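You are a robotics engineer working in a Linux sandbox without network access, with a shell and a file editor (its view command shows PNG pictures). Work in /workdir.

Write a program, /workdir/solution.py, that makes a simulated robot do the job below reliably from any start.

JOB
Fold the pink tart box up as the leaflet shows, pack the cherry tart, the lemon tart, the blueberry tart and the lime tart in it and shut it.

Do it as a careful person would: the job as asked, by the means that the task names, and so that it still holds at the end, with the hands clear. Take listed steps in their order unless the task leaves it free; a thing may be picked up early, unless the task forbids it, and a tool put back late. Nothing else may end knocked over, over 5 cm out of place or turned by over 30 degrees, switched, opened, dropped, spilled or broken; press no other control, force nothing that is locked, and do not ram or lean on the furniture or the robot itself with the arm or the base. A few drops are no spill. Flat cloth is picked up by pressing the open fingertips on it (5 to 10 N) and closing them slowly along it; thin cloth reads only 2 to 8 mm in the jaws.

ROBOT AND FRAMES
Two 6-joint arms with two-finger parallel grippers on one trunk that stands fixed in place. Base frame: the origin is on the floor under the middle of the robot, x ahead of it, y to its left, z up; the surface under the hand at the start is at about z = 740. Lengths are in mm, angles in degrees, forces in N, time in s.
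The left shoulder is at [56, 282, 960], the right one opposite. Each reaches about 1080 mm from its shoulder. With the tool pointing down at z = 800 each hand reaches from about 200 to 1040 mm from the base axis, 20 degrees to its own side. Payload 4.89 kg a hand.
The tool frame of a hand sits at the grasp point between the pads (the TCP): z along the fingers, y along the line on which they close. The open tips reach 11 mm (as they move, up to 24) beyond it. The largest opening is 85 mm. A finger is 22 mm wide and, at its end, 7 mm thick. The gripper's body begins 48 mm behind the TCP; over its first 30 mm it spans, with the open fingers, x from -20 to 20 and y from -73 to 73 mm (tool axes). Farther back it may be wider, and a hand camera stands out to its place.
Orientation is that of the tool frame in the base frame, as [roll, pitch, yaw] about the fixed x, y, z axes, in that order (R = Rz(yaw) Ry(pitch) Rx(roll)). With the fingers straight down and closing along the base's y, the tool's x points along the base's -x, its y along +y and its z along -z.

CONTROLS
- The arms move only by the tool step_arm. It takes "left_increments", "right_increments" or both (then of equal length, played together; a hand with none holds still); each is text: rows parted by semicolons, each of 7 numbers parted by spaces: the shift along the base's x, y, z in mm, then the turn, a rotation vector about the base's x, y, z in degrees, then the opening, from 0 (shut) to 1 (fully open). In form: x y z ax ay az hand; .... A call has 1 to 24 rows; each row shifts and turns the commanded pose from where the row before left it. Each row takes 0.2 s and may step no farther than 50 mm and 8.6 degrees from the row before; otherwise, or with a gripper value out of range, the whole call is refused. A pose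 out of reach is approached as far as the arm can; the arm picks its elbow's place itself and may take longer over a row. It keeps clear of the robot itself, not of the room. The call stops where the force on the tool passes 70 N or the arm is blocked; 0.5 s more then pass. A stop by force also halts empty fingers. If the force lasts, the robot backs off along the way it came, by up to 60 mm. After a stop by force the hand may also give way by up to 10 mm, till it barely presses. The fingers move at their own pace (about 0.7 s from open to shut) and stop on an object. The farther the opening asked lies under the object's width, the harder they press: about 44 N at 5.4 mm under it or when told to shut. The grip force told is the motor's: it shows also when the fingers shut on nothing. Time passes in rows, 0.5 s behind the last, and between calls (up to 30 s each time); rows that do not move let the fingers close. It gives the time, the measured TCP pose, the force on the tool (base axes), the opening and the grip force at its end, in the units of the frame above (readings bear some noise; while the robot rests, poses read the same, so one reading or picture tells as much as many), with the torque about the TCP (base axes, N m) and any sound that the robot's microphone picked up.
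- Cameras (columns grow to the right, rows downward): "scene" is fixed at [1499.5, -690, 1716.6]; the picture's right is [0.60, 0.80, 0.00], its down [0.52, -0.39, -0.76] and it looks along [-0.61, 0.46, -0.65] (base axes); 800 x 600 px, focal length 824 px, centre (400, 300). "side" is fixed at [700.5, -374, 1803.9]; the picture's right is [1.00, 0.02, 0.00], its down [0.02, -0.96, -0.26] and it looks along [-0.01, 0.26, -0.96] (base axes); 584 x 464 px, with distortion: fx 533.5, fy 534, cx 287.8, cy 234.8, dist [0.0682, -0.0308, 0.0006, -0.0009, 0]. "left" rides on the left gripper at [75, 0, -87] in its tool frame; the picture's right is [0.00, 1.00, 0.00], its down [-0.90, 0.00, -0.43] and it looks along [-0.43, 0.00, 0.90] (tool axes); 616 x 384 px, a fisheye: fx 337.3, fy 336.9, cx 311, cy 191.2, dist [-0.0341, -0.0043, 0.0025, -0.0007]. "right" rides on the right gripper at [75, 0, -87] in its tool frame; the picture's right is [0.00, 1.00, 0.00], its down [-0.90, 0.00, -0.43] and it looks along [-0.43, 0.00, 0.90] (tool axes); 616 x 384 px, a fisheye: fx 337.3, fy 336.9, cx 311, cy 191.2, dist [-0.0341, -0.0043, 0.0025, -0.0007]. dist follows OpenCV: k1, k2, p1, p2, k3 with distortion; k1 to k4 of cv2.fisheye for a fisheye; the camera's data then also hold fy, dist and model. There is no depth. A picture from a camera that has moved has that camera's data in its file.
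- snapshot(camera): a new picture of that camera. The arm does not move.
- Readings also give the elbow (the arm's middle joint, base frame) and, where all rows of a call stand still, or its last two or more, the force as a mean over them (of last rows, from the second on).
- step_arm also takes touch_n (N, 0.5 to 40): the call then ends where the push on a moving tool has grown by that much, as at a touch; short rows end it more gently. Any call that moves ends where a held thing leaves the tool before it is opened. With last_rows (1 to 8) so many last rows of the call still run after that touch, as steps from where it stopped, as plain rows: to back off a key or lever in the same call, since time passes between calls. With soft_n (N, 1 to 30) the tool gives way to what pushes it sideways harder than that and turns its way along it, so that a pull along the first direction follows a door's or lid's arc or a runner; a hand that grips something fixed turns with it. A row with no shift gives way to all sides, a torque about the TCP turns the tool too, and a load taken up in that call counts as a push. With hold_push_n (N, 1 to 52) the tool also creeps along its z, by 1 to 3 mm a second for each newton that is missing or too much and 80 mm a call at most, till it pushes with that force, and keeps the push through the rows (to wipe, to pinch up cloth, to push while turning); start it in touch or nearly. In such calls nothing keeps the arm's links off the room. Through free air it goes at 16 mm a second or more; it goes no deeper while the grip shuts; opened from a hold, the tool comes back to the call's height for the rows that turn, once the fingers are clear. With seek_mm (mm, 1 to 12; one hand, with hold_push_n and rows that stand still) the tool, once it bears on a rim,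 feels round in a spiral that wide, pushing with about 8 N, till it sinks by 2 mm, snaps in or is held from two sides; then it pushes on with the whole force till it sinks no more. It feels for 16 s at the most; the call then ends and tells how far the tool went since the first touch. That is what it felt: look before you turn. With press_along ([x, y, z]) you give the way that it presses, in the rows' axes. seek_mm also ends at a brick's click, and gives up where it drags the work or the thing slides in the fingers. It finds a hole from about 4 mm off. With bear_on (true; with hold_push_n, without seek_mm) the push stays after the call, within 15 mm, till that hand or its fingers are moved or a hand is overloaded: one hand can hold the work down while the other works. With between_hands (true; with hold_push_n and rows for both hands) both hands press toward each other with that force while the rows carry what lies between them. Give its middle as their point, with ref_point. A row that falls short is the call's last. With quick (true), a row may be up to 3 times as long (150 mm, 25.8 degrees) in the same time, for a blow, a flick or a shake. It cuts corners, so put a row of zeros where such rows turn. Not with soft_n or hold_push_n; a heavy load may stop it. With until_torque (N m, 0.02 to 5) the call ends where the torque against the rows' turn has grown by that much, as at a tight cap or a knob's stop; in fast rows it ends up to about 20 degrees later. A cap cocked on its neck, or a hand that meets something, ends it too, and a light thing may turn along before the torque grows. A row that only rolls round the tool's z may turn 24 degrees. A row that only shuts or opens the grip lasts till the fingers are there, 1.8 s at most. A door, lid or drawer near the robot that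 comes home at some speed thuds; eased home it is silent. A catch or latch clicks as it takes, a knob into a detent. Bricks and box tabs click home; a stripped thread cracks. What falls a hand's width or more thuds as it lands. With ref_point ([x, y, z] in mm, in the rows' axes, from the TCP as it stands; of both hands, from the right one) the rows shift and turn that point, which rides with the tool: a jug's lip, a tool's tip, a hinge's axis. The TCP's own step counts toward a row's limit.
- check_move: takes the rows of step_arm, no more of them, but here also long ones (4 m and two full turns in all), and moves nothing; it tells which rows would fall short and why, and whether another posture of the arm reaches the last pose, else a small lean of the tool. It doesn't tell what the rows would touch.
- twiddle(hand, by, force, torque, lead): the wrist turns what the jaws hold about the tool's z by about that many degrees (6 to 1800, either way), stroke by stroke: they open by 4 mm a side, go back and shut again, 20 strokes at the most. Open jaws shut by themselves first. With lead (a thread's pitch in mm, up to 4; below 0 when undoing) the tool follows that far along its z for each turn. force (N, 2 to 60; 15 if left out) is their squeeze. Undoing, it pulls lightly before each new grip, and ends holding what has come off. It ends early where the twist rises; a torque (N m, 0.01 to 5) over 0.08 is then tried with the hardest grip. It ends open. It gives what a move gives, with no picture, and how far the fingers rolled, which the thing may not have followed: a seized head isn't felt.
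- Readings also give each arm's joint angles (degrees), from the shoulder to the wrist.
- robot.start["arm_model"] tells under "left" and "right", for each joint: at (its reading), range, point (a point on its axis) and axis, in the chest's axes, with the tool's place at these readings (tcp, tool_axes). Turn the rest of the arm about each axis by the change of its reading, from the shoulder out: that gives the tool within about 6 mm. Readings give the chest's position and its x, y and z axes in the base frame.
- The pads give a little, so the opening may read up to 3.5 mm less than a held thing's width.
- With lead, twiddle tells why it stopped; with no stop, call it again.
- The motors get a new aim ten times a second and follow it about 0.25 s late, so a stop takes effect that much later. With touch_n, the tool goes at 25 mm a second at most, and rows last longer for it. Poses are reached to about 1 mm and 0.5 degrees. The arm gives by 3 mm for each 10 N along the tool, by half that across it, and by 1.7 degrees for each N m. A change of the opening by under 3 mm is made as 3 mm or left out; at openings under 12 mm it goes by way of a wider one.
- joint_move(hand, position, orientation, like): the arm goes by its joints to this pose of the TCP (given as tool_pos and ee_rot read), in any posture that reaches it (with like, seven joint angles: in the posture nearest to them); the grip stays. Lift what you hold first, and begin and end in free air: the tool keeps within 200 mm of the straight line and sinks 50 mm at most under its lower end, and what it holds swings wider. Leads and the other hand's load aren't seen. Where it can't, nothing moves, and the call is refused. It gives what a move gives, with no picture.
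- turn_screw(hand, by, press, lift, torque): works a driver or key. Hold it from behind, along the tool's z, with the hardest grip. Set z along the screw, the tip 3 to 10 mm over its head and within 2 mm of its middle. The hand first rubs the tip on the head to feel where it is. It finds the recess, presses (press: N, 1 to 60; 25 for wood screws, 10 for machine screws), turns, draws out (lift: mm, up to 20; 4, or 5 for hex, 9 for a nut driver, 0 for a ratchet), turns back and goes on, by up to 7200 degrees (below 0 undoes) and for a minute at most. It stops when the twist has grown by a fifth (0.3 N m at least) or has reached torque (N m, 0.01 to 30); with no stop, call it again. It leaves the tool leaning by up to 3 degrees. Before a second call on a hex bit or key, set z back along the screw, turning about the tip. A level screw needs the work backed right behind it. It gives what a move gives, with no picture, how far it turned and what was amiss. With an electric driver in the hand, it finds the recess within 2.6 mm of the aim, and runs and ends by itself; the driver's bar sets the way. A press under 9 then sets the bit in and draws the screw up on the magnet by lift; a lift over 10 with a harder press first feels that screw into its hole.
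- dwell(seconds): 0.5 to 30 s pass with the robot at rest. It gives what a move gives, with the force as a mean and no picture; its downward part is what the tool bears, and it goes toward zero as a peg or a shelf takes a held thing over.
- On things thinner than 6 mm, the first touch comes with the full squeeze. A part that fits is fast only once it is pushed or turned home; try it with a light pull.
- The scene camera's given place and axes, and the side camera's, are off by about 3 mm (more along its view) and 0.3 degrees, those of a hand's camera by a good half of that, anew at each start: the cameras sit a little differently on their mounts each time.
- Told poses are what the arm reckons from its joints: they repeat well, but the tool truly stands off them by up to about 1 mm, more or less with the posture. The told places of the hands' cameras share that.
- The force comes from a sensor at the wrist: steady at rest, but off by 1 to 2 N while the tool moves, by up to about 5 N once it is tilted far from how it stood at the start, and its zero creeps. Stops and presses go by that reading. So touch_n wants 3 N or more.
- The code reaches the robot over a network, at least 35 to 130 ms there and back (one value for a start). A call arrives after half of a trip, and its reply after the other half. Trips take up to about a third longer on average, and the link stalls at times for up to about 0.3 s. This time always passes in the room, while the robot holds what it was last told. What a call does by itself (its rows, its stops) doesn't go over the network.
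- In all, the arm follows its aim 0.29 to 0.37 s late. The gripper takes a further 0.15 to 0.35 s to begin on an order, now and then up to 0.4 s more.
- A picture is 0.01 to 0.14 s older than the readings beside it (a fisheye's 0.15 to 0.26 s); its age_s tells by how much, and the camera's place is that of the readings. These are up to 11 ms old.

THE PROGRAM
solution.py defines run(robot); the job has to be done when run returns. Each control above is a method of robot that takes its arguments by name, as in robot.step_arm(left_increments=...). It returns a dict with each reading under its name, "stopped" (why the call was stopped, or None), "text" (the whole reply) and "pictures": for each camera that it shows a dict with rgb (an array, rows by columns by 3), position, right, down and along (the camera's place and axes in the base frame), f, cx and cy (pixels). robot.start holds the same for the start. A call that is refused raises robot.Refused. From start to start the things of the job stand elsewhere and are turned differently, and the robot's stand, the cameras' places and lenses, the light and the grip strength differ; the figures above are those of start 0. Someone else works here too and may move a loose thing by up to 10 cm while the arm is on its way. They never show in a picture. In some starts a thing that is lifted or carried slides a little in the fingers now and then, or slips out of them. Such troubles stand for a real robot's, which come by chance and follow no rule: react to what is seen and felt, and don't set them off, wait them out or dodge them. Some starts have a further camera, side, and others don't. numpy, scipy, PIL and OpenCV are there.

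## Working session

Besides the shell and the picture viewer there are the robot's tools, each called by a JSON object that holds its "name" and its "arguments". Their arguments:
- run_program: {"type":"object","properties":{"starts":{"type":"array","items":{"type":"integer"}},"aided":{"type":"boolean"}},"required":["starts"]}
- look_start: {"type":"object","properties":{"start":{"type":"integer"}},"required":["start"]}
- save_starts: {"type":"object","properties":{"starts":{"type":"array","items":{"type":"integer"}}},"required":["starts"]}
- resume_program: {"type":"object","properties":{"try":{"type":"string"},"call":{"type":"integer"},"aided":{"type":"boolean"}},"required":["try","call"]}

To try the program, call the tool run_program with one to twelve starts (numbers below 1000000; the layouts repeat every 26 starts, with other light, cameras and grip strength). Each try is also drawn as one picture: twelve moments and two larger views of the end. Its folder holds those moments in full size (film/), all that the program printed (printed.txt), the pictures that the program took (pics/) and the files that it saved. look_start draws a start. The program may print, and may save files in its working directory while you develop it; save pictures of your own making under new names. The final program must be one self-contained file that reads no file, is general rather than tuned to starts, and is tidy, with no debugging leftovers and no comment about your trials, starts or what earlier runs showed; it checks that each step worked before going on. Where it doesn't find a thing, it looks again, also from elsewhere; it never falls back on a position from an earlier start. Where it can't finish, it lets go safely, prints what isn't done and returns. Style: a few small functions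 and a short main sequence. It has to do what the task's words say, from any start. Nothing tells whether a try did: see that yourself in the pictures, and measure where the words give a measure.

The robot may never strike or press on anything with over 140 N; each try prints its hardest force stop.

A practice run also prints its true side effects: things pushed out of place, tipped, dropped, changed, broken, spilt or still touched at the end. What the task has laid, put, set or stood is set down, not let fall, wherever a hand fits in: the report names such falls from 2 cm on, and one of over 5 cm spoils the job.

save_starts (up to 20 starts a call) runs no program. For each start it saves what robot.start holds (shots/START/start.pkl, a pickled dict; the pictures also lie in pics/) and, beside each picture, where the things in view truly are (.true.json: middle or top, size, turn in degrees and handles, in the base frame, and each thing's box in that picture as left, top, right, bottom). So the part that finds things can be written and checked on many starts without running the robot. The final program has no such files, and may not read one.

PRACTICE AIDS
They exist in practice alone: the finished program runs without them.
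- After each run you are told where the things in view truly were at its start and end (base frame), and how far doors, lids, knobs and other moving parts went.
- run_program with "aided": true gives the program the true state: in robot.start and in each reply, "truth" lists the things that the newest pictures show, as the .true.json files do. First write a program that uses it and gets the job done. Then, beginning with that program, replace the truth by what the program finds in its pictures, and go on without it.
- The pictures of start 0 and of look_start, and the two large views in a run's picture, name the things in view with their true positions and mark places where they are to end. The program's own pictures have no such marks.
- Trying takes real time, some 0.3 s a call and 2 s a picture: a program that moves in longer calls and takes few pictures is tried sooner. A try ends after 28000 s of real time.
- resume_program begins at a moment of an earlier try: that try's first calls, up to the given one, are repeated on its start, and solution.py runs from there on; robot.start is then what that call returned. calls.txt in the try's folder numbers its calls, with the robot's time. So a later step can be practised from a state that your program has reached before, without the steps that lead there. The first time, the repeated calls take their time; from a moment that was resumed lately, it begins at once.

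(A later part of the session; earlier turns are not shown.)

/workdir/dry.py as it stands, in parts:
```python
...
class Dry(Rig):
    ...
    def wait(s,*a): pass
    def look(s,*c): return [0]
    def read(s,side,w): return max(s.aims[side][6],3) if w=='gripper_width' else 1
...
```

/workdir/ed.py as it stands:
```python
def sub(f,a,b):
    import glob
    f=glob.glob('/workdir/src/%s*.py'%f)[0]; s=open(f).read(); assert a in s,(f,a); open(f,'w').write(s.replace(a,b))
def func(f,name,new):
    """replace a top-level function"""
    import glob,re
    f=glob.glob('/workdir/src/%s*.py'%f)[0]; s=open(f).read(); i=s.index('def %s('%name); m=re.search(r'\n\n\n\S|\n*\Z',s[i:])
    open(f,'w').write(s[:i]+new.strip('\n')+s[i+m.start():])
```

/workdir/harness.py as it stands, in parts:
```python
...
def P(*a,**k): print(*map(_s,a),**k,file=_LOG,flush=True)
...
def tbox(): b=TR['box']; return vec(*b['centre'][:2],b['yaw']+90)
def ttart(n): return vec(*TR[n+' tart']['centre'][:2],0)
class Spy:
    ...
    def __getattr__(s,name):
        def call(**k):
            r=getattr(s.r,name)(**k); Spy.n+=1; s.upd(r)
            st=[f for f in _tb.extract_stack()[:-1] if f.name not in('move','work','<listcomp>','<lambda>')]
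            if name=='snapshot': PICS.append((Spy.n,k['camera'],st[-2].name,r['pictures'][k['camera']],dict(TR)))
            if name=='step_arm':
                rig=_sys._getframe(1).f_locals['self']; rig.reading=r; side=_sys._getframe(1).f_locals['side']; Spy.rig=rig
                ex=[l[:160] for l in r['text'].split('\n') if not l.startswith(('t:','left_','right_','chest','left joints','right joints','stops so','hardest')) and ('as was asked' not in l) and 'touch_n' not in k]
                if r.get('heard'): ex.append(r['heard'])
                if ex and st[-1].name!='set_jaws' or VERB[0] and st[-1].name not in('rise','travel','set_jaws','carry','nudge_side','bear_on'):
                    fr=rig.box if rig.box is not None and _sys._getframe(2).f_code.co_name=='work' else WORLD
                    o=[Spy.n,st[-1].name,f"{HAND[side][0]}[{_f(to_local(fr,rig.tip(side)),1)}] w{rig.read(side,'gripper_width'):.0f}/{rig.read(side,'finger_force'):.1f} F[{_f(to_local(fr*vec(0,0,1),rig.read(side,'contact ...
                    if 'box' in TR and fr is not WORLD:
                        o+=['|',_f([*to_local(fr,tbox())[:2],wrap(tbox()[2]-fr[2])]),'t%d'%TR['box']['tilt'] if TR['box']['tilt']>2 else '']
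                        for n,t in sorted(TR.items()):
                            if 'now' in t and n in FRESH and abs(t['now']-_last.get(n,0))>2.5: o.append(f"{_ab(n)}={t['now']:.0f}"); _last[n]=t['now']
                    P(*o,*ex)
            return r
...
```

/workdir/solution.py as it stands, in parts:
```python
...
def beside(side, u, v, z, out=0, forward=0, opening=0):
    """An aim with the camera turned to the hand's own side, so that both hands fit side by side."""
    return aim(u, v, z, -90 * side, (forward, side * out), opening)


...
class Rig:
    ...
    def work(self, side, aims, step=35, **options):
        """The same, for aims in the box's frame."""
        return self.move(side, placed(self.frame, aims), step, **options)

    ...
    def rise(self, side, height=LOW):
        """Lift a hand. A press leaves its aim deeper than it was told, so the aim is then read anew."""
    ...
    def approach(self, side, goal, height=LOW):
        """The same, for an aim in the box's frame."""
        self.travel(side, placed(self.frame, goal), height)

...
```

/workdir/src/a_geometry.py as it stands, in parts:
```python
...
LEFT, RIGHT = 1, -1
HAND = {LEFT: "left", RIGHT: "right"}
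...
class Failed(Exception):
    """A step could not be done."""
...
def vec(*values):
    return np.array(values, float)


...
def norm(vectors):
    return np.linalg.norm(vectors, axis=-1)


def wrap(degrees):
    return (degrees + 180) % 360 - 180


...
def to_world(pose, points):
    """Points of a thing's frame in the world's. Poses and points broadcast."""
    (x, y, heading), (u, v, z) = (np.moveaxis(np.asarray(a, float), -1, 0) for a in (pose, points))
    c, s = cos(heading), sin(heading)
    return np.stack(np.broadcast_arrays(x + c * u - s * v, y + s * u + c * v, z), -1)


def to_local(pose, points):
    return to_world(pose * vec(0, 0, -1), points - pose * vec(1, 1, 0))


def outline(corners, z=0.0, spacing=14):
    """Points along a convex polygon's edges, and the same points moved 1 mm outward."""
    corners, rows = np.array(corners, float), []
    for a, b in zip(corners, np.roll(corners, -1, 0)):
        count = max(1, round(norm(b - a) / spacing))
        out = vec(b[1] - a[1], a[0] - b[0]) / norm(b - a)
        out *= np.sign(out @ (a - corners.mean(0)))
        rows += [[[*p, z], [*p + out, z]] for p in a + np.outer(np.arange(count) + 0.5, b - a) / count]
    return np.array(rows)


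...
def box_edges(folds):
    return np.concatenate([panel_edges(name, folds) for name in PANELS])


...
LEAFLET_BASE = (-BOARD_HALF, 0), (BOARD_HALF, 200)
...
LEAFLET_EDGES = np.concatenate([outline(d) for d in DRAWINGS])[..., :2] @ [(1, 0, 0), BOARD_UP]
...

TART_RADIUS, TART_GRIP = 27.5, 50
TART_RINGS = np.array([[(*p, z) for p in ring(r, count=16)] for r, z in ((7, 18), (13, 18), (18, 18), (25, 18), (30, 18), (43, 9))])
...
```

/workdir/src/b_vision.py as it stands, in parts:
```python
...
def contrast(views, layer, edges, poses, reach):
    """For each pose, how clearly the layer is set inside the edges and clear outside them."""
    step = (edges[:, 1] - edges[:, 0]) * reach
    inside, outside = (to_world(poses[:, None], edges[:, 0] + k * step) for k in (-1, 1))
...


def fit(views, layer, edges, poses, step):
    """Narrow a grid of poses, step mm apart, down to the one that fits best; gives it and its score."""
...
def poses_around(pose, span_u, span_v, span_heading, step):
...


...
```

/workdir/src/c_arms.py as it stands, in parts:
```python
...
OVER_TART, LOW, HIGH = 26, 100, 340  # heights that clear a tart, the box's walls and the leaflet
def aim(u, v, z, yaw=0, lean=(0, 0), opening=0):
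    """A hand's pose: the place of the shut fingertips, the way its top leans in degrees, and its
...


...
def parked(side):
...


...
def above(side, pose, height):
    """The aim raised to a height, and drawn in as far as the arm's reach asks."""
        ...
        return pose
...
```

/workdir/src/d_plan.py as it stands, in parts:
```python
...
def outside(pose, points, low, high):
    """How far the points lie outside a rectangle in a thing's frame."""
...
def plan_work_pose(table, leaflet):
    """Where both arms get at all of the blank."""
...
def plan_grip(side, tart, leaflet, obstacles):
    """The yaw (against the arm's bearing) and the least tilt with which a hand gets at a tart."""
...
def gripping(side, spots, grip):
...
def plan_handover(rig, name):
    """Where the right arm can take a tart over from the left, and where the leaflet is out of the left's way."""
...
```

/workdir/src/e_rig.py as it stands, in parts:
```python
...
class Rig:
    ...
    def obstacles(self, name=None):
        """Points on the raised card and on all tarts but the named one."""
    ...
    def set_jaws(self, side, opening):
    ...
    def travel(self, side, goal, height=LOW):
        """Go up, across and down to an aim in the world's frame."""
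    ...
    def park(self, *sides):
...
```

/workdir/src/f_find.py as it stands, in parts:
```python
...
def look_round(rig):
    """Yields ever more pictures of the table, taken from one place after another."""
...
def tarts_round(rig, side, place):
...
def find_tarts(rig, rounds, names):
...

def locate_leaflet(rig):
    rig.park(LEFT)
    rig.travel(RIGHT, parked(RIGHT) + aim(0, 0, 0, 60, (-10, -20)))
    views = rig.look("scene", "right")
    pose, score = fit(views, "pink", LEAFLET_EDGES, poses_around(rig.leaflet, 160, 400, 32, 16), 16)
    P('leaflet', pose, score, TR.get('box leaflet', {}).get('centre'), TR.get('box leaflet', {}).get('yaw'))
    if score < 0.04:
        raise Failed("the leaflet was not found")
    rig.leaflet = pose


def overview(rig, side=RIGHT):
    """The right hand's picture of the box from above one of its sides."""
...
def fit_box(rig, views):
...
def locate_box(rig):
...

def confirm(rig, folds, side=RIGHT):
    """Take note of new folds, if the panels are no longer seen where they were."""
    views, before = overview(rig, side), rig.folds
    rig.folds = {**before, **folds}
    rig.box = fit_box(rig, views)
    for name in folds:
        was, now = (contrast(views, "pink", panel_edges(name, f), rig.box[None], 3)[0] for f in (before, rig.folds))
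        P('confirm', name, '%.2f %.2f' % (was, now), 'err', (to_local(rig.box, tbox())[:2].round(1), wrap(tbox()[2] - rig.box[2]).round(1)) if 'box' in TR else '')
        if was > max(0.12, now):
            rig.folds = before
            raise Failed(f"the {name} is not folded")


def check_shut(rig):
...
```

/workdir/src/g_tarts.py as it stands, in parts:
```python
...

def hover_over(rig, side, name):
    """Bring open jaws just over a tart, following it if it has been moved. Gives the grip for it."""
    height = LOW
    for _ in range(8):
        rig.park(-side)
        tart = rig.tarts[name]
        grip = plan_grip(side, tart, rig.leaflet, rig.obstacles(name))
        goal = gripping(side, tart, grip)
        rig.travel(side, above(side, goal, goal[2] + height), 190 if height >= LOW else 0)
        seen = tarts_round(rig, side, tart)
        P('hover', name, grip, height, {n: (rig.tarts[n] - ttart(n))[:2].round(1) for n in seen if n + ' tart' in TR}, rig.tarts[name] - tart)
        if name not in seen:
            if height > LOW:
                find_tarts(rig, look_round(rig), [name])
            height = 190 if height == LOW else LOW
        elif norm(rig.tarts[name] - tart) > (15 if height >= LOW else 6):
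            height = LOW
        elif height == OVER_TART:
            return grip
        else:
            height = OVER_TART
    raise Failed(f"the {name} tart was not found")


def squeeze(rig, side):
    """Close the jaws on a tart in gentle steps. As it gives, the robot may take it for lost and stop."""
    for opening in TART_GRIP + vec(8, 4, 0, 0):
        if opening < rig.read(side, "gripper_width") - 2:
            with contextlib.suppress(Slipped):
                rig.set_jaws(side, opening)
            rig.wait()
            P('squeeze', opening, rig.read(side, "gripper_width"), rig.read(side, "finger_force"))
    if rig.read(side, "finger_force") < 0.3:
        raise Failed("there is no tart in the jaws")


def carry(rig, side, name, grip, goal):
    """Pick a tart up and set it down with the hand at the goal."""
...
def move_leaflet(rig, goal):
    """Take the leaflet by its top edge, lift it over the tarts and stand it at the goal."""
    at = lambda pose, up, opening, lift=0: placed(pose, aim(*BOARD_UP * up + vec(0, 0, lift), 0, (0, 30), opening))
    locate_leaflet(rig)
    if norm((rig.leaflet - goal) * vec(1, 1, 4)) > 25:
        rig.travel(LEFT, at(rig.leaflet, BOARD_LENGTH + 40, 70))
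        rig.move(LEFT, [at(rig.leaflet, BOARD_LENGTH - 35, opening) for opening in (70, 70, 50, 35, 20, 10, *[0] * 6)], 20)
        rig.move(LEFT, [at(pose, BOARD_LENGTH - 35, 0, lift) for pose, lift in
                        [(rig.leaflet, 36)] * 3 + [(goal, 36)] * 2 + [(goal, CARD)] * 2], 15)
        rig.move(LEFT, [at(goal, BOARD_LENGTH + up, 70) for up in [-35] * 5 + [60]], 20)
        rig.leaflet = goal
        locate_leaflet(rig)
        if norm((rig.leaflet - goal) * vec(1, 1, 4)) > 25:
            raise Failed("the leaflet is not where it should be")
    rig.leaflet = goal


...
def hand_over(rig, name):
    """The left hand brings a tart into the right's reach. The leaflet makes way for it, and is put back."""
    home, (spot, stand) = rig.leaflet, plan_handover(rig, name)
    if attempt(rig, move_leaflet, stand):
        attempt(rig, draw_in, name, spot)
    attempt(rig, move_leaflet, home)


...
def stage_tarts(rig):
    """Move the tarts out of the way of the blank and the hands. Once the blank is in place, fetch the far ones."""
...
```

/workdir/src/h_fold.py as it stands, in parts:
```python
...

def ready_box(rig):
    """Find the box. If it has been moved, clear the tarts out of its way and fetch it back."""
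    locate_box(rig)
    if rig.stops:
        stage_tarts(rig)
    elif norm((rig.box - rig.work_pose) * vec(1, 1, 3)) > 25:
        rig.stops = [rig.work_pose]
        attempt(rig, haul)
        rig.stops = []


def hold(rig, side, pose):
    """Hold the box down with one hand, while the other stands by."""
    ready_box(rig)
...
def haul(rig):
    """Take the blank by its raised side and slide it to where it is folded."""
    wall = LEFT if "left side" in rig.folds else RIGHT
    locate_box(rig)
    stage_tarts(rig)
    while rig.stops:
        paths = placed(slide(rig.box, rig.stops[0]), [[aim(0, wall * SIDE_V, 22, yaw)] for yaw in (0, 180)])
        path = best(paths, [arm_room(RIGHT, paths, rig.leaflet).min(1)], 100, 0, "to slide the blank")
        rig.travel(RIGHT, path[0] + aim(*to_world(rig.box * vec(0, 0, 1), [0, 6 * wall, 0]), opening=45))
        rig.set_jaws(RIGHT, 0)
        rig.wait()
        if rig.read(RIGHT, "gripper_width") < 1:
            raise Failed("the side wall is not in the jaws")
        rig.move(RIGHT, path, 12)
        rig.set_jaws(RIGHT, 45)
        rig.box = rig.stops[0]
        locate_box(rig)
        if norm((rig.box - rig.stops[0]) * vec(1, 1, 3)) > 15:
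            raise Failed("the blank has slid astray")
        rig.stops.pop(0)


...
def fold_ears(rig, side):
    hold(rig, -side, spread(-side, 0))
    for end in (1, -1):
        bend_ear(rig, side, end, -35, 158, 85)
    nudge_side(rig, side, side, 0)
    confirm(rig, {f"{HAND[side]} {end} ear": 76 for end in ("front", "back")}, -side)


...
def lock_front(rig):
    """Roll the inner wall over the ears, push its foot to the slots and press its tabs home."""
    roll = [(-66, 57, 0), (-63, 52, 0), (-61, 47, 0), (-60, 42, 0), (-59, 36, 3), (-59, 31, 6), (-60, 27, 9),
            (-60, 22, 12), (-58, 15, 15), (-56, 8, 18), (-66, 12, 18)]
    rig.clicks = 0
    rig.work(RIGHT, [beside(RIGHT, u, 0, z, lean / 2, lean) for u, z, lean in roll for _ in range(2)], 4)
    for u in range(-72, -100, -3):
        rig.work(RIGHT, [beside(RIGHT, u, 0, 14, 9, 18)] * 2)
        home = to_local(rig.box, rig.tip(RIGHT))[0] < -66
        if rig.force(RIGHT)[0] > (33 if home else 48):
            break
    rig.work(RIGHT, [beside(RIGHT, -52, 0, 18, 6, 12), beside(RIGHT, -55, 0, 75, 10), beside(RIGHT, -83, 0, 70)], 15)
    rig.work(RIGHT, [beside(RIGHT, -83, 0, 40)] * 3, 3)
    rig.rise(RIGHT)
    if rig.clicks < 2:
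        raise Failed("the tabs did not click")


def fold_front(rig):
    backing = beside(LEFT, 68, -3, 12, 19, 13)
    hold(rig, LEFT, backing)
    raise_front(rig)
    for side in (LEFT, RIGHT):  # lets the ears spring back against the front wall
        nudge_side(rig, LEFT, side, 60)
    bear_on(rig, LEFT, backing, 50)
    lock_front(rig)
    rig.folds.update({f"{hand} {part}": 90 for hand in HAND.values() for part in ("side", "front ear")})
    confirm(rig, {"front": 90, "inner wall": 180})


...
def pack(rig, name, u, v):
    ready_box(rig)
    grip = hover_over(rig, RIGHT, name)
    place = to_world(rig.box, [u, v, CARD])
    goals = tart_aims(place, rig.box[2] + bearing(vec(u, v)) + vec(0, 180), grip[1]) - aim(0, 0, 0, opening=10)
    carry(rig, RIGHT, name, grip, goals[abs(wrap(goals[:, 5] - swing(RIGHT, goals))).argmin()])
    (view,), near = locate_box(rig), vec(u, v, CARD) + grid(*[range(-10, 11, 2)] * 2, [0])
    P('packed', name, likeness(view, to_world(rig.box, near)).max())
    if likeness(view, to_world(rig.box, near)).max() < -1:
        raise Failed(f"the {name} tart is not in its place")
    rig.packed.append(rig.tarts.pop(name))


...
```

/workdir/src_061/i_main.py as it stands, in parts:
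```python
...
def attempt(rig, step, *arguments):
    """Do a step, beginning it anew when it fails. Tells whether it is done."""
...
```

View /workdir/v.png

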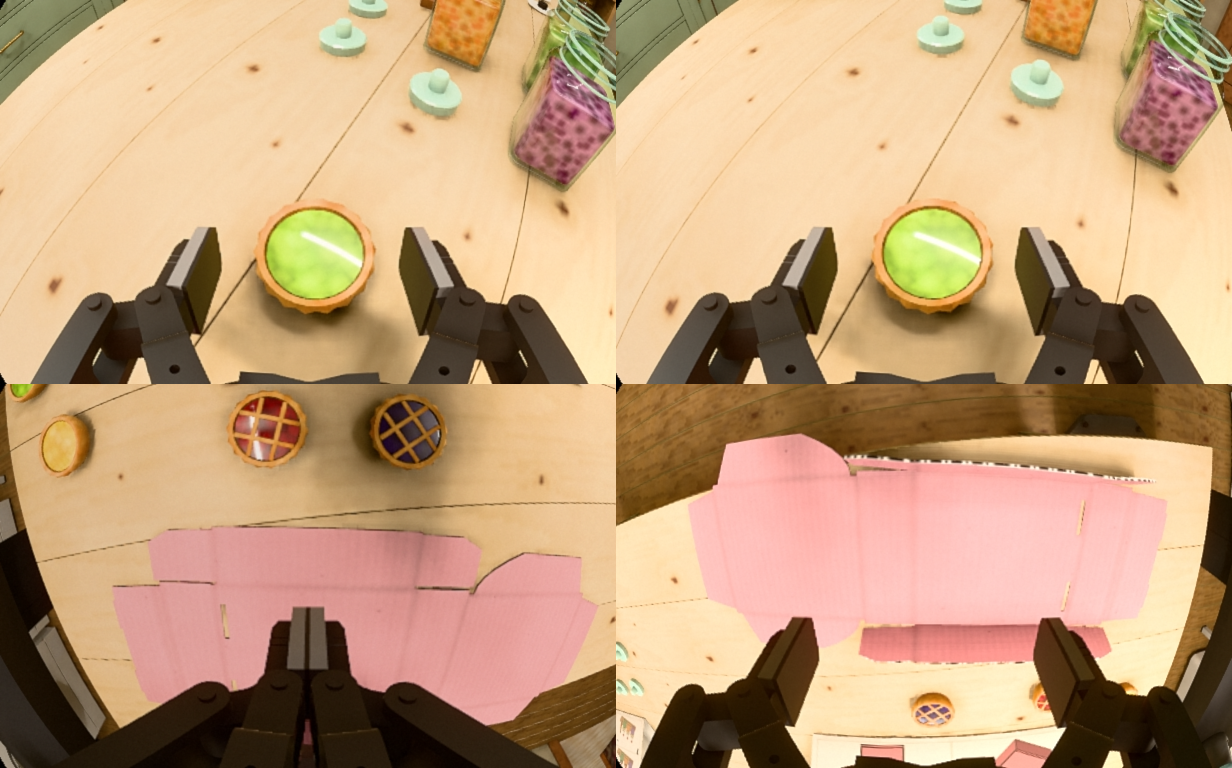

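```bash
cd /workdir && python3 - <<'E'
from ed import *
func('g','hover_over','''def hover_over(rig, side, name):
    """Bring open jaws just over a tart, following it if it has been moved. Gives the grip for it."""
    heights = [LOW]
    while len(heights) < 9:
        rig.park(-side)
        tart, height = rig.tarts[name], heights[-1]
        grip = plan_grip(side, tart, rig.leaflet, rig.obstacles(name))
        goal = gripping(side, tart, grip)
        rig.travel(side, above(side, goal, goal[2] + height), 190 if height >= LOW else 0)
        seen = tarts_round(rig, side, tart)
        P('hover', name, grip, height, {n: (rig.tarts[n] - ttart(n))[:2].round(1) for n in seen if n + ' tart' in TR}, rig.tarts[name] - tart)
        if name not in seen:
            if height > LOW:
                find_tarts(rig, look_round(rig), [name])
            heights.append(190 if height == LOW else LOW)
        elif norm(rig.tarts[name] - tart) > (15 if height >= LOW else 6):
            heights.append(LOW)
        elif OVER_TART in heights[-2:]:
            return grip
        else:
            heights.append(OVER_TART)
    raise Failed(f"the {name} tart was not found")
''')
func('g','squeeze','''def squeeze(rig, side):
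    """Close the jaws on a tart in gentle steps. As it gives, the robot may take it for lost and stop."""
    for _ in range(10):
        width = rig.read(side, "gripper_width")
        if width < TART_GRIP + 2.5:
            break
        with contextlib.suppress(Slipped):
            rig.set_jaws(side, np.clip(width - 4, TART_GRIP, 58))
        rig.wait()
        P('squeeze', rig.aims[side][6], rig.read(side, "gripper_width"), rig.read(side, "finger_force"))
    if rig.read(side, "finger_force") < 0.4:
        raise Failed("there is no tart in the jaws")
''')
sub('a','27.5, 50','27.5, 47.5')
func('f','locate_leaflet','''def fit_leaflet(rig, views, span=128):
    """The leaflet's pose, or None if it isn't seen."""
    pose, score = fit(views, "pink", LEAFLET_EDGES, poses_around(rig.leaflet, 160, span, 32, 16), 16)
    return pose if score > 0.045 else None


def locate_leaflet(rig):
    rig.park(LEFT)
    rig.travel(RIGHT, parked(RIGHT) + aim(0, 0, 0, 60, (-10, -20)))
    pose = fit_leaflet(rig, rig.look("scene", "right"), 400)
    P('leaflet', pose, TR.get('box leaflet', {}).get('centre'), TR.get('box leaflet', {}).get('yaw'))
    if pose is None:
        raise Failed("the leaflet was not found")
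    rig.leaflet = pose
''')
func('f','confirm','''def confirm(rig, folds, side=RIGHT):
    """Take note of new folds, if the card is no longer seen where it was."""
    views, before = overview(rig, side), rig.folds
    rig.folds = {**before, **folds}
    rig.box = fit_box(rig, views)
    for name in folds:
        old, new = box_edges({**rig.folds, name: 0}), box_edges(rig.folds)
        was, now = (contrast(views, "pink", edges[norm(new - old)[:, 0] > 15], rig.box[None], 3)[0] for edges in (old, new))
        P('confirm', name, '%.2f %.2f' % (was, now), 'err', (to_local(rig.box, tbox())[:2].round(1), wrap(tbox()[2] - rig.box[2]).round(1)) if 'box' in TR else '')
        if was > now + 0.12:
            rig.folds = before
            raise Failed(f"the {name} is not folded")
''')
sub('h','''    rig.folds.update({f"{hand} {part}": 90 for hand in HAND.values() for part in ("side", "front ear")})
    confirm(rig, {"front": 90, "inner wall": 180})''','''    rig.folds.update({f"{hand} {part}": 90 for hand in HAND.values() for part in ("side", "front ear")})
    rig.folds.update({"front": 90, "inner wall": 180})''')
func('h','ready_box','''def ready_box(rig):
    """Find the box. If it or the leaflet has been moved, bring it to where both hands get at it."""
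    seen = fit_leaflet(rig, locate_box(rig))
    if seen is not None and apart(seen, rig.leaflet) > 40:
        locate_leaflet(rig)
        rig.work_pose = plan_work_pose(rig.table, rig.leaflet)
    if rig.stops:
        stage_tarts(rig)
    elif apart(rig.box, rig.work_pose) > 25:
        rig.stops = [rig.work_pose]
        attempt(rig, haul)
        rig.stops = []
''')
sub('h','norm((rig.box - rig.stops[0]) * vec(1, 1, 3))','apart(rig.box, rig.stops[0])')
sub('g','norm((rig.leaflet - goal) * vec(1, 1, 4))','apart(rig.leaflet, goal)')
sub('a','''def outline(''','''def apart(pose, other):
    return norm(vec(*(pose - other)[:2], 3 * wrap(pose[2] - other[2])))


def outline(''')
sub('g','''    home, (spot, stand) = rig.leaflet, plan_handover(rig, name)
''','''    spot, stand = plan_handover(rig, name)
    gap = outside(rig.leaflet, to_world(rig.box, box_edges({})[:, 0]), *LEAFLET_BASE).min()
    home = to_world(rig.leaflet, [0, max(20 - gap, 0), rig.leaflet[2]])  # beside the blank, never on it
''')
E
grep -B4 -A14 "^261" runs/064_start48/log.txt | cut -c1-170;  ONE=1 ./R 064_start48 10 11
```

```text
confirm right back ear 0.00 0.17 err ((1.6 -0) 0.2)
== 9 fold_ears -1 from 202 t=491 rbe=76 rfe=76
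hold seen (0.2 -0.7) 0.1
edge -0.6 floor 0.2 over -129
261 lock_front r[-57.6 0.5 53.1] w0/16.2 F[-1 1 7] | 7 -1 0  fw=90 iw=9 lbe=78 lfe=105 ls=90 rbe=76 rfe=90 rs=89 wt=87 stopped in row 23 (right hand): the force on the to
!! 261 fold_front: the right arm stopped in row 23 (right hand): the force on the tool passed its limit at 76 N (the readings are from after the stop); the commanded pose
hold seen (0.4 0.1) -0.2
edge -3.1 floor 0.1 over -142
edge -3 floor 0.1 over -142
edge -3.1 floor 0.1 over -142
!! 307 fold_front: the tabs did not click
hold seen (0.1 0) -0.1
edge -2.9 floor 0.4 over -141
edge -2.8 floor 0.4 over -141
edge -2.8 floor 0.4 over -141
354 lock_front r[-81.9 -1.0 53.0] w0/15.9 F[-5 -6 37] | -3 -1 0  iw=88 lfe=90 wt=91 heard: click, click click, click
confirm front 0.05 0.42 err ((1.2 -2.7) 0.3)
confirm inner wall 0.00 0.03 err ((1.2 -2.7) 0.3)
== 10 fold_front from 228 t=827 fw=89 iw=87 lfe=90 ls=90 rfe=90 rs=90 wt=92
064_start48 call 228
```

{"name": "resume_program", "arguments": {"try": "064_start48", "call": 228, "aided": true}}

```text
start 48: the program ran to its end; ended at 592 s after 37 calls; force stops 1, the hardest at 77 N; side effects: none; picture: runs/065_start48/film.png
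truly, at the start (base frame, mm): pink tart box middle [652.0, -120.0, 741.0], turned 115.0 degrees; cherry tart middle [264.0, -224.0, 750.0], turned 120.0 degrees; pink tart box inside top [650.0, -121.0, 743.0], turned 115.0 degrees; lemon tart middle [366.0, 91.0, 750.0], turned 16.0 degrees; blueberry tart middle [929.0, -236.0, 750.0], turned -158.0 degrees; lime tart middle [1058.0, -125.0, 750.0], turned 85.0 degrees; box leaflet middle [692.0, 170.0, 873.0], turned 2.0 degrees; pink tart box right side middle [607.0, -23.0, 741.0], turned to -0.0 degrees (shut 90.0, open 0.0); pink tart box left lid wing middle [490.0, -301.0, 741.0], turned to 0.0 degrees (shut 90.0, open 0.0); pink tart box left back ear middle [595.0, -264.0, 741.0], turned to 0.0 degrees (shut 90.0, open 0.0); pink tart box right back ear middle [506.0, -70.0, 741.0], turned to 0.0 degrees (shut 90.0, open 0.0); pink tart box right front ear middle [709.0, 24.0, 741.0], turned to -0.0 degrees (shut 90.0, open 0.0); pink tart box left side middle [696.0, -218.0, 741.0], turned to -0.0 degrees (shut 90.0, open 0.0); pink tart box lid middle [452.0, -212.0, 741.0], turned to 0.0 degrees (shut 90.0, open 0.0); pink tart box back wall middle [550.0, -167.0, 741.0], turned to -0.0 degrees (shut 90.0, open 0.0); pink tart box front wall middle [754.0, -74.0, 741.0], turned to -0.0 degrees (shut 90.0, open 0.0)
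truly, at the end (base frame, mm): pink tart box middle [526.0, -178.0, 742.0], turned -105.0 degrees; cherry tart middle [393.0, 178.0, 750.0], turned 131.0 degrees; pink tart box inside top [528.0, -179.0, 743.0], turned -105.0 degrees; lemon tart middle [366.0, 91.0, 750.0], turned 16.0 degrees; blueberry tart middle [615.0, 9.0, 750.0], turned -132.0 degrees; lime tart middle [294.0, 48.0, 750.0], turned 132.0 degrees; pink tart box inner wall middle [422.0, -151.0, 813.0], turned to 4.2 degrees (shut 90.0, open 0.0); pink tart box wall top middle [414.0, -148.0, 786.0], turned to 49.0 degrees (shut 90.0, open 0.0); pink tart box front wall middle [428.0, -152.0, 762.0], turned to 53.7 degrees (shut 90.0, open 0.0); pink tart box right front ear middle [424.0, -213.0, 773.0], turned to 77.1 degrees (shut 90.0, open 0.0); pink tart box left front ear middle [455.0, -96.0, 774.0], turned to 76.7 degrees (shut 90.0, open 0.0); pink tart box right side middle [504.0, -263.0, 766.0], turned to 75.3 degrees (shut 90.0, open 0.0); pink tart box left side middle [549.0, -93.0, 766.0], turned to 74.7 degrees (shut 90.0, open 0.0); pink tart box left back ear middle [629.0, -142.0, 773.0], turned to 77.5 degrees (shut 90.0, open 0.0); pink tart box right back ear middle [598.0, -260.0, 773.0], turned to 75.7 degrees (shut 90.0, open 0.0); pink tart box back wall middle [635.0, -207.0, 741.0], turned to -0.0 degrees (shut 90.0, open 0.0)
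truly, parts that move: pink tart box right side turns from 90 (shut) to 0 (open) degrees: -0 at the start, -0 to 144.7 on the way, 75.3 at the end; pink tart box left lid wing turns from 90 (shut) to 0 (open) degrees: 0 at the start, 0 to 0 on the way, 0 at the end; pink tart box left back ear turns from 90 (shut) to 0 (open) degrees: 0 at the start, -17.5 to 150.8 on the way, 77.5 at the end; pink tart box right back ear turns from 90 (shut) to 0 (open) degrees: 0 at the start, -21.3 to 147.9 on the way, 75.7 at the end; pink tart box right front ear turns from 90 (shut) to 0 (open) degrees: -0 at the start, -21.4 to 147.6 on the way, 77.1 at the end; pink tart box left side turns from 90 (shut) to 0 (open) degrees: -0 at the start, -0 to 143.1 on the way, 74.7 at the end; pink tart box lid turns from 90 (shut) to 0 (open) degrees: 0 at the start, 0 to 0 on the way, -0 at the end; pink tart box back wall turns from 90 (shut) to 0 (open) degrees: -0 at the start, -0 to -0 on the way, -0 at the end
fold_front: the right arm stopped in row 23 (right hand): the force on the tool passed its limit at 77 N (the readings are from after the stop); the commanded pose is now the measured one
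Not done: fold_front, fold_wing, fold_wing, fold_flap, raise_back, pack, pack, pack, pack, shut
```

```bash
cd /workdir && ./L 30 '^zz'; grep -A22 "raise_front" runs/060_start66/log.txt | cut -c1-150 | sed -n 3,14p
```

```text
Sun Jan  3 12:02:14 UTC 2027
/workdir/runs/065_start48
hold seen (0.6 0.6) -0.3
239 hold r[541.4 -326.9 99.9] w0/20.4 F[-0 0 0]
242 feel_edge r[-213.0 -0.2 0.0] w0/20.7 F[-1 0 0] | 1 -1 0  lbe=78 lfe=76 ls=75 rbe=76 rfe=76 rs=75
243 feel_edge r[-202.7 0.9 0.5] w0/16.1 F[-8 0 0] | 1 -1 0 
edge -0.9 floor 0.2 over -128
244 pry r[-202.9 0.7 7.5] w0/16.0 F[-12 -0 -0] | 1 -1 0 
245 raise_front r[-211.6 0.6 0.0] w0/20.5 F[-0 0 0] | 1 -1 0 
246 pry r[-161.2 0.5 50.9] w0/15.8 F[-4 0 1] | 1 -1 0  fw=8 iw=15 wt=54
247 raise_front r[-212.5 0.8 0.1] w0/20.5 F[-0 -0 0] | 1 -1 0  fw=-0 iw=4 wt=25
248 raise_front r[-184.2 0.2 6.7] w0/20.2 F[-1 -1 -1] | 2 -0 0 
249 raise_front r[-159.9 0.5 21.8] w0/20.0 F[-2 -1 -1] | 2 -0 0  fw=8 iw=10 wt=44
250 raise_front r[-69.6 0.3 68.5] w0/20.1 F[-2 0 3] | 2 -1 0  fw=92 lfe=106 rfe=105 rs=73
251 raise_front r[-68.9 0.7 63.9] w0/20.4 F[-0 -1 7] | 2 -1 0  lfe=110 rfe=110
261 lock_front r[-57.7 1.1 53.4] w0/16.2 F[-0 0 7] | 5 -1 0  lfe=105 ls=90 rfe=90 rs=89 wt=86 stopped in row 23 (right hand): the force on the tool passed its limit at 77 N (the readings are from after the stop
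!! 261 fold_front: the right arm stopped in row 23 (right hand): the force on the tool passed its limit at 77 N (the readings are from after the stop); the commanded pose is now the measured one
== 10 fold_front from 228 t=591 fw=54 iw=4 lbe=78 lfe=77 ls=75 rbe=76 rfe=77 rs=75 wt=49
!! 265 Not done: fold_front, fold_wing, fold_wing, fold_flap, raise_back, pack, pack, pack, pack, shut
calls 265
205 raise_front r[-211.2 0.1 -1.5] w0/20.0 F[-0 0 0] | 1 0 1  fw=0 iw=3 wt=25
206 raise_front r[-183.2 0.6 7.1] w0/19.7 F[-0 -1 0] | 2 1 -0  wt=28
207 raise_front r[-158.8 0.7 22.3] w0/20.2 F[-3 -0 -0] | 2 1 1  fw=9 iw=9 wt=44
208 raise_front r[-69.2 0.4 69.1] w0/19.5 F[-1 1 2] | 2 1 1  fw=92 lfe=106 rfe=106 rs=72 wt=42
209 raise_front r[-67.8 0.6 64.2] w0/20.2 F[0 -0 7] | 2 1 1  lfe=110 rfe=111 wt=47
219 lock_front r[-57.2 1.2 26.7] w0/20.7 F[7 -0 10] | 5 -0 -0  iw=59 lfe=90 ls=92 rfe=90 rs=90 wt=98
220 lock_front r[-55.6 1.1 13.0] w0/19.6 F[33 -1 8] | 4 0 -0  fw=89 iw=67 wt=94
221 lock_front r[-63.7 1.4 15.4] w0/19.6 F[24 2 -2] | 3 0 -0  iw=99 wt=73
222 lock_front r[-66.7 1.3 15.7] w0/20.0 F[24 0 -0] | 3 0 -0  iw=108 wt=70
223 lock_front r[-67.9 1.6 15.5] w0/19.8 F[29 0 -1] | 3 0 -0 
224 lock_front r[-68.5 1.8 15.6] w0/19.3 F[35 1 -3] | 2 1 -0 
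225 lock_front r[-82.9 0.6 69.9] w0/19.7 F[1 0 0] | 3 0 -0  iw=104 wt=75
```

```bash
cd /workdir && sed -i "s/'carry','nudge_side','bear_on'/'carry'/" harness.py && ONE=1 ./R 064_start48 10 11 && cat >> solution.py <<'E'
def nudge_side(rig, hand, side, u):
    out, inner = (0, 92) if hand == side else (25, 98)
    at = lambda v, z=40: beside(hand, u, v * side, z, out, u / 4)
    rig.approach(hand, at(125))
    for d in (2,0,-2,-4):
        rig.work(hand, [at(inner+d)] * 4, 8)
        rig.work(hand, [at(inner + 18)], 8)
    rig.rise(hand)
def lock_front(rig): raise Failed('x')
E
sed -i "s/abs(t\['now'\]-_last.get(n,0))>2.5/abs(t['now']-_last.get(n,0))>1/" solution.py
```

```text
064_start48 call 228
```

{"name": "resume_program", "arguments": {"try": "064_start48", "call": 228, "aided": true}}

```text
start 48: the program ran to its end; ended at 608 s after 51 calls; force stops 0; side effects: none; picture: runs/066_start48/film.png
truly, at the start (base frame, mm): pink tart box middle [652.0, -120.0, 741.0], turned 115.0 degrees; cherry tart middle [264.0, -224.0, 750.0], turned 120.0 degrees; pink tart box inside top [650.0, -121.0, 743.0], turned 115.0 degrees; lemon tart middle [366.0, 91.0, 750.0], turned 16.0 degrees; blueberry tart middle [929.0, -236.0, 750.0], turned -158.0 degrees; lime tart middle [1058.0, -125.0, 750.0], turned 85.0 degrees; box leaflet middle [692.0, 170.0, 873.0], turned 2.0 degrees; pink tart box right side middle [607.0, -23.0, 741.0], turned to -0.0 degrees (shut 90.0, open 0.0); pink tart box left lid wing middle [490.0, -301.0, 741.0], turned to 0.0 degrees (shut 90.0, open 0.0); pink tart box left back ear middle [595.0, -264.0, 741.0], turned to 0.0 degrees (shut 90.0, open 0.0); pink tart box right back ear middle [506.0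, -70.0, 741.0], turned to 0.0 degrees (shut 90.0, open 0.0); pink tart box right front ear middle [709.0, 24.0, 741.0], turned to -0.0 degrees (shut 90.0, open 0.0); pink tart box left side middle [696.0, -218.0, 741.0], turned to -0.0 degrees (shut 90.0, open 0.0); pink tart box lid middle [452.0, -212.0, 741.0], turned to 0.0 degrees (shut 90.0, open 0.0); pink tart box back wall middle [550.0, -167.0, 741.0], turned to -0.0 degrees (shut 90.0, open 0.0); pink tart box front wall middle [754.0, -74.0, 741.0], turned to -0.0 degrees (shut 90.0, open 0.0)
truly, at the end (base frame, mm): pink tart box middle [566.0, -186.0, 742.0], turned -104.0 degrees; cherry tart middle [393.0, 178.0, 750.0], turned 131.0 degrees; pink tart box inside top [567.0, -186.0, 743.0], turned -104.0 degrees; lemon tart middle [366.0, 91.0, 750.0], turned 16.0 degrees; blueberry tart middle [615.0, 9.0, 750.0], turned -132.0 degrees; lime tart middle [294.0, 48.0, 750.0], turned 132.0 degrees; pink tart box inner wall middle [449.0, -157.0, 814.0], turned to 3.6 degrees (shut 90.0, open 0.0); pink tart box wall top middle [452.0, -158.0, 786.0], turned to 28.2 degrees (shut 90.0, open 0.0); pink tart box front wall middle [467.0, -162.0, 762.0], turned to 53.6 degrees (shut 90.0, open 0.0); pink tart box left front ear middle [493.0, -106.0, 774.0], turned to 76.6 degrees (shut 90.0, open 0.0); pink tart box right front ear middle [464.0, -223.0, 773.0], turned to 77.0 degrees (shut 90.0, open 0.0); pink tart box left side middle [587.0, -100.0, 766.0], turned to 74.7 degrees (shut 90.0, open 0.0); pink tart box right side middle [545.0, -271.0, 766.0], turned to 75.3 degrees (shut 90.0, open 0.0); pink tart box left back ear middle [667.0, -147.0, 773.0], turned to 77.4 degrees (shut 90.0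, open 0.0); pink tart box right back ear middle [639.0, -267.0, 773.0], turned to 75.6 degrees (shut 90.0, open 0.0); pink tart box back wall middle [675.0, -212.0, 742.0], turned to 0.0 degrees (shut 90.0, open 0.0)
truly, parts that move: pink tart box right side turns from 90 (shut) to 0 (open) degrees: -0 at the start, -0 to 92 on the way, 75.3 at the end; pink tart box left lid wing turns from 90 (shut) to 0 (open) degrees: 0 at the start, 0 to 0 on the way, 0 at the end; pink tart box left back ear turns from 90 (shut) to 0 (open) degrees: 0 at the start, 0 to 77.6 on the way, 77.4 at the end; pink tart box right back ear turns from 90 (shut) to 0 (open) degrees: 0 at the start, 0 to 75.8 on the way, 75.6 at the end; pink tart box right front ear turns from 90 (shut) to 0 (open) degrees: -0 at the start, -0 to 111.8 on the way, 77 at the end; pink tart box left side turns from 90 (shut) to 0 (open) degrees: -0 at the start, -0 to 83.7 on the way, 74.7 at the end; pink tart box lid turns from 90 (shut) to 0 (open) degrees: 0 at the start, 0 to 0 on the way, -0 at the end; pink tart box back wall turns from 90 (shut) to 0 (open) degrees: -0 at the start, -0 to -0 on the way, 0 at the end
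fold_front: x
Not done: fold_front, fold_wing, fold_wing, fold_flap, raise_back, pack, pack, pack, pack, shut
```

```bash
cd /workdir && ./L 23 '^zz' | cut -c1-150
```

```text
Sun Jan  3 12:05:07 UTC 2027
/workdir/runs/066_start48
250 raise_front r[-69.2 -0.1 68.1] w0/20.6 F[-2 -1 3] | 2 -1 0  fw=93 lfe=106 ls=72 rfe=106 rs=73 wt=41
251 raise_front r[-68.5 0.7 63.5] w0/20.7 F[-0 -1 7] | 2 -1 0  fw=95 iw=8 lfe=111 ls=74 rfe=111 rs=74 wt=44
254 nudge_side l[59.9 94.2 39.7] w0/15.6 F[2 1 -1] | 3 -5 -3  fw=93 lfe=115 ls=82 wt=50
255 nudge_side l[60.1 109.6 40.0] w0/20.7 F[0 -1 -0] | 3 -5 -3 
256 nudge_side l[59.9 92.6 39.8] w0/16.2 F[1 2 0] | 3 -5 -3  lfe=113 rfe=109
257 nudge_side l[59.9 110.2 39.7] w0/20.8 F[0 -1 -0] | 4 -5 -3 
258 nudge_side l[60.6 90.8 40.3] w0/15.4 F[2 2 -0] | 4 -6 -3  fw=92 lfe=107 ls=83
259 nudge_side l[59.9 109.8 40.4] w0/20.9 F[1 -1 -1] | 4 -6 -3 
260 nudge_side l[60.9 88.5 40.2] w0/21.4 F[1 2 -0] | 5 -7 -4  lfe=105 rfe=108 wt=51
261 nudge_side l[60.3 109.8 40.5] w0/21.0 F[1 -1 0] | 5 -7 -4 
264 nudge_side l[60.0 -100.7 41.0] w0/16.3 F[1 -3 1] | 5 -1 -1  fw=91 iw=10 lfe=98 ls=81 rfe=91 rs=92 wt=52
265 nudge_side l[59.9 -116.2 39.7] w0/20.7 F[0 -0 -0] | 5 -1 -1  rfe=90
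266 nudge_side l[60.6 -98.6 40.9] w0/15.9 F[0 -3 2] | 6 1 0 
267 nudge_side l[60.1 -115.5 39.5] w0/20.6 F[1 0 -0] | 6 1 0 
268 nudge_side l[60.2 -96.7 41.2] w0/16.5 F[0 -3 2] | 7 2 1 
269 nudge_side l[60.0 -115.8 40.4] w0/21.4 F[0 1 -0] | 7 2 1 
270 nudge_side l[60.5 -94.5 40.7] w0/16.3 F[1 -3 2] | 6 3 2 
271 nudge_side l[59.8 -116.1 39.6] w0/20.6 F[1 1 -1] | 6 3 2 
274 bear_on l[68.2 -3.2 5.8] w0/16.4 F[-7 3 50] | 7 3 2  iw=9 rs=88 wt=50
!! 274 fold_front: x
== 10 fold_front from 228 t=608 fw=54 iw=4 lbe=77 lfe=77 ls=75 rbe=76 rfe=77 rs=75 wt=28
!! 279 Not done: fold_front, fold_wing, fold_wing, fold_flap, raise_back, pack, pack, pack, pack, shut
calls 279
```

```bash
cd /workdir && python3 - <<'E'
from ed import *
func('h','nudge_side','''def nudge_side(rig, side):
    """Push a side wall upright from above and outside, so that the box doesn't slide away."""
    at = lambda v, z: beside(LEFT, 60, v * side, z, -25 * side, 15)
    rig.approach(LEFT, at(125, 46))
    rig.work(LEFT, [at(111, 46)] + [at(101, 33)] * 4, 5)
    rig.work(LEFT, [at(118, 50)], 5)
    rig.rise(LEFT)
''')
sub('h','''    nudge_side(rig, side, side, 0)
''','''    rig.approach(side, beside(side, 0, 125 * side, 40))  # the ears have drawn the wall outward
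    rig.work(side, [beside(side, 0, v * side, 40) for v in (92, 92, 92, 92, 110)], 8)
''')
sub('h','nudge_side(rig, LEFT, side, 60)','nudge_side(rig, side)')
sub('h','''    rig.work(RIGHT, [beside(RIGHT, u, 0, z, lean / 2, lean) for u, z, lean in roll for _ in range(2)], 4)''','''    for u, z, lean in roll: rig.work(RIGHT, [beside(RIGHT, u, 0, z, lean / 2, lean) for _ in range(2)], 4)''')
E
ONE=1 ./R 064_start48 10 11; grep -h -A3 "bend_ear.*fe=1[0-9][0-9]" runs/05*/log.txt | cut -c1-140 | head -12
```

```text
064_start48 call 228
161 bend_ear l[-52.9 55.3 29.2] w0/15.7 F[-1 -2 1] | 1 2 -1  lfe=146
162 bend_ear l[-113.4 63.7 102.3] w0/15.6 F[-0 -0 -1] | 1 2 -1  lfe=75
confirm left front ear 0.00 0.16 err ((1.2 0.6) -0.5)
confirm left back ear 0.00 0.00 err ((1.2 0.6) -0.5)
--
185 bend_ear r[-53.3 -55.9 29.1] w0/11.8 F[-0 -0 1] | 2 0 -0  rfe=149
186 bend_ear r[-113.7 -63.4 102.3] w0/11.5 F[-0 -1 1] | 2 0 -0  rfe=76
confirm right front ear 0.00 0.06 err ((2 0.7) -0.4)
confirm right back ear 0.00 0.06 err ((2 0.7) -0.4)
```

{"name": "resume_program", "arguments": {"try": "064_start48", "call": 228, "aided": true}}

```text
start 48: the program ran to its end; ended at 606 s after 52 calls; force stops 0; side effects: tart box is still touched; tart box left back ear is still touched; picture: runs/067_start48/film.png
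truly, at the start (base frame, mm): pink tart box middle [652.0, -120.0, 741.0], turned 115.0 degrees; cherry tart middle [264.0, -224.0, 750.0], turned 120.0 degrees; pink tart box inside top [650.0, -121.0, 743.0], turned 115.0 degrees; lemon tart middle [366.0, 91.0, 750.0], turned 16.0 degrees; blueberry tart middle [929.0, -236.0, 750.0], turned -158.0 degrees; lime tart middle [1058.0, -125.0, 750.0], turned 85.0 degrees; box leaflet middle [692.0, 170.0, 873.0], turned 2.0 degrees; pink tart box right side middle [607.0, -23.0, 741.0], turned to -0.0 degrees (shut 90.0, open 0.0); pink tart box left lid wing middle [490.0, -301.0, 741.0], turned to 0.0 degrees (shut 90.0, open 0.0); pink tart box left back ear middle [595.0, -264.0, 741.0], turned to 0.0 degrees (shut 90.0, open 0.0); pink tart box right back ear middle [506.0, -70.0, 741.0], turned to 0.0 degrees (shut 90.0, open 0.0); pink tart box right front ear middle [709.0, 24.0, 741.0], turned to -0.0 degrees (shut 90.0, open 0.0); pink tart box left side middle [696.0, -218.0, 741.0], turned to -0.0 degrees (shut 90.0, open 0.0); pink tart box lid middle [452.0, -212.0, 741.0], turned to 0.0 degrees (shut 90.0, open 0.0); pink tart box back wall middle [550.0, -167.0, 741.0], turned to -0.0 degrees (shut 90.0, open 0.0); pink tart box front wall middle [754.0, -74.0, 741.0], turned to -0.0 degrees (shut 90.0, open 0.0)
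truly, at the end (base frame, mm): pink tart box middle [514.0, -175.0, 741.0], turned -105.0 degrees; cherry tart middle [393.0, 178.0, 750.0], turned 131.0 degrees; pink tart box inside top [516.0, -175.0, 743.0], turned -105.0 degrees; lemon tart middle [366.0, 91.0, 750.0], turned 16.0 degrees; blueberry tart middle [615.0, 9.0, 750.0], turned -132.0 degrees; lime tart middle [294.0, 48.0, 750.0], turned 132.0 degrees; pink tart box back wall middle [622.0, -204.0, 742.0], turned to 0.5 degrees (shut 90.0, open 0.0); pink tart box left back ear middle [614.0, -147.0, 767.0], turned to 77.6 degrees (shut 90.0, open 0.0); pink tart box right back ear middle [586.0, -251.0, 767.0], turned to 75.7 degrees (shut 90.0, open 0.0); pink tart box wall top middle [433.0, -152.0, 793.0], turned to 88.6 degrees (shut 90.0, open 0.0); pink tart box inner wall middle [437.0, -153.0, 768.0], turned to 90.6 degrees (shut 90.0, open 0.0); pink tart box front wall middle [430.0, -151.0, 767.0], turned to 89.4 degrees (shut 90.0, open 0.0); pink tart box left side middle [536.0, -96.0, 767.0], turned to 90.8 degrees (shut 90.0, open 0.0); pink tart box right front ear middle [419.0, -203.0, 767.0], turned to 89.6 degrees (shut 90.0, open 0.0); pink tart box right side middle [492.0, -253.0, 767.0], turned to 89.2 degrees (shut 90.0, open 0.0); pink tart box left front ear middle [447.0, -102.0, 767.0], turned to 89.6 degrees (shut 90.0, open 0.0)
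truly, parts that move: pink tart box right side turns from 90 (shut) to 0 (open) degrees: -0 at the start, -0 to 92 on the way, 89.2 at the end; pink tart box left lid wing turns from 90 (shut) to 0 (open) degrees: 0 at the start, 0 to 0 on the way, 0 at the end; pink tart box left back ear turns from 90 (shut) to 0 (open) degrees: 0 at the start, 0 to 77.6 on the way, 77.6 at the end; pink tart box right back ear turns from 90 (shut) to 0 (open) degrees: 0 at the start, 0 to 75.8 on the way, 75.7 at the end; pink tart box right front ear turns from 90 (shut) to 0 (open) degrees: -0 at the start, -0 to 110.3 on the way, 89.6 at the end; pink tart box left side turns from 90 (shut) to 0 (open) degrees: -0 at the start, -0 to 91.5 on the way, 90.8 at the end; pink tart box lid turns from 90 (shut) to 0 (open) degrees: 0 at the start, 0 to 0 on the way, -0 at the end; pink tart box back wall turns from 90 (shut) to 0 (open) degrees: -0 at the start, -0 to 0.5 on the way, 0.5 at the end
```

```bash
cd /workdir && ./L 29 '^zz' | cut -c1-130
```

```text
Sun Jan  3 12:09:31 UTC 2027
/workdir/runs/067_start48
247 raise_front r[-212.5 1.1 0.6] w0/20.4 F[-0 0 0] | 2 -1 0  fw=-0 iw=4 wt=24
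248 raise_front r[-184.9 0.0 6.8] w0/21.1 F[0 -1 -1] | 3 -1 0 
249 raise_front r[-160.5 0.2 21.9] w0/20.6 F[-2 -0 -1] | 3 -1 0  fw=8 iw=10 wt=43
250 raise_front r[-70.2 0.1 68.8] w0/20.6 F[-2 -2 4] | 3 -1 0  fw=91 lfe=104 rfe=104 rs=72
251 raise_front r[-68.9 1.0 63.8] w0/21.3 F[-0 -1 7] | 3 -1 0  fw=93 lfe=109 rfe=109 wt=46
254 nudge_side l[60.8 102.0 34.2] w0/16.0 F[2 1 3] | 3 -5 -2  ls=84 wt=49
255 nudge_side l[60.1 118.3 50.4] w0/20.6 F[1 -1 -2] | 3 -5 -2 
258 nudge_side l[60.2 -101.2 34.5] w0/15.6 F[1 -3 3] | 5 1 0  fw=90 lfe=97 rfe=90 rs=92
259 nudge_side l[59.6 -117.7 50.4] w0/21.0 F[-0 0 -1] | 5 1 0 
262 bear_on l[68.0 -2.8 5.9] w0/16.0 F[-8 3 50] | 5 1 0  ls=81 rs=88
263 lock_front r[-68.0 0.7 61.2] w0/20.6 F[-3 1 9] | 5 1 0  iw=15 wt=54
264 lock_front r[-65.8 1.0 55.5] w0/15.6 F[-3 0 10] | 5 1 0  ls=86 wt=75
265 lock_front r[-63.7 1.0 51.8] w0/20.8 F[-4 1 13] | 5 1 0  iw=12 ls=90 wt=89
266 lock_front r[-61.1 1.0 48.3] w0/20.6 F[-2 0 15] | 6 1 0  iw=14 lfe=95 wt=98
267 lock_front r[-58.3 1.2 42.0] w0/20.4 F[4 0 15] | 6 1 0  iw=33
268 lock_front r[-57.4 1.2 36.5] w0/21.0 F[7 1 14] | 6 1 0  iw=50 lfe=91 rs=90
269 lock_front r[-58.2 0.8 32.5] w0/20.7 F[8 1 12] | 6 1 0  iw=59
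270 lock_front r[-57.2 0.9 27.4] w0/20.8 F[8 1 12] | 5 1 0 
271 lock_front r[-55.5 1.2 20.2] w0/20.4 F[8 -0 12] | 5 1 0  iw=62
272 lock_front r[-53.0 1.0 13.3] w0/20.2 F[9 2 12] | 5 1 0 
273 lock_front r[-55.6 0.7 15.6] w0/20.5 F[28 2 1] | 4 0 0  iw=67 wt=94
274 lock_front r[-61.1 1.2 17.5] w0/20.6 F[30 1 2] | 2 1 0  iw=81 wt=84
275 lock_front r[-64.0 1.1 18.1] w0/20.4 F[32 1 2] | 2 1 0  iw=95 wt=75
276 lock_front r[-65.8 1.3 18.3] w0/19.8 F[33 1 3] | 2 1 0  iw=103 wt=71
277 lock_front r[-68.7 1.3 18.2] w0/20.4 F[35 1 2] | 1 1 0  iw=109
278 lock_front r[-85.0 0.3 70.3] w0/20.8 F[0 0 -0] | 2 1 0  iw=100 wt=79
279 lock_front r[-83.3 0.5 53.3] w0/15.6 F[-5 -6 36] | 2 1 0  iw=91 wt=88 heard: click, click click, click
== 10 fold_front from 228 t=606 fw=89 iw=91 lbe=78 lfe=90 ls=91 rbe=76 rfe=90 rs=89 wt=89
calls 280
```

```bash
cd /workdir && python3 - <<'E'
from ed import *
func('h','nudge_side','''def right_side_up(rig, side):
    """Lever a side wall upright by pressing on its back ear. Its front ear then springs against the front wall."""
    at = lambda v, z: beside(LEFT, 93, v * side, z, 7 - 7 * side, 8)
    rig.approach(LEFT, at(61, 68))
    rig.work(LEFT, [at(60, 60), at(51, 55)] + [at(42, 49)] * 4, 3)
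    rig.work(LEFT, [at(50, 66)], 4)
    rig.rise(LEFT)
'''.replace('right_side_up','stand_up'))
sub('h','''    for side in (LEFT, RIGHT):  # lets the ears spring back against the front wall
        nudge_side(rig, side)''','''    for side in (LEFT, RIGHT):
        stand_up(rig, side)''')
E
ONE=1 ./R 064_start48 10 11
```

```text
064_start48 call 228
```

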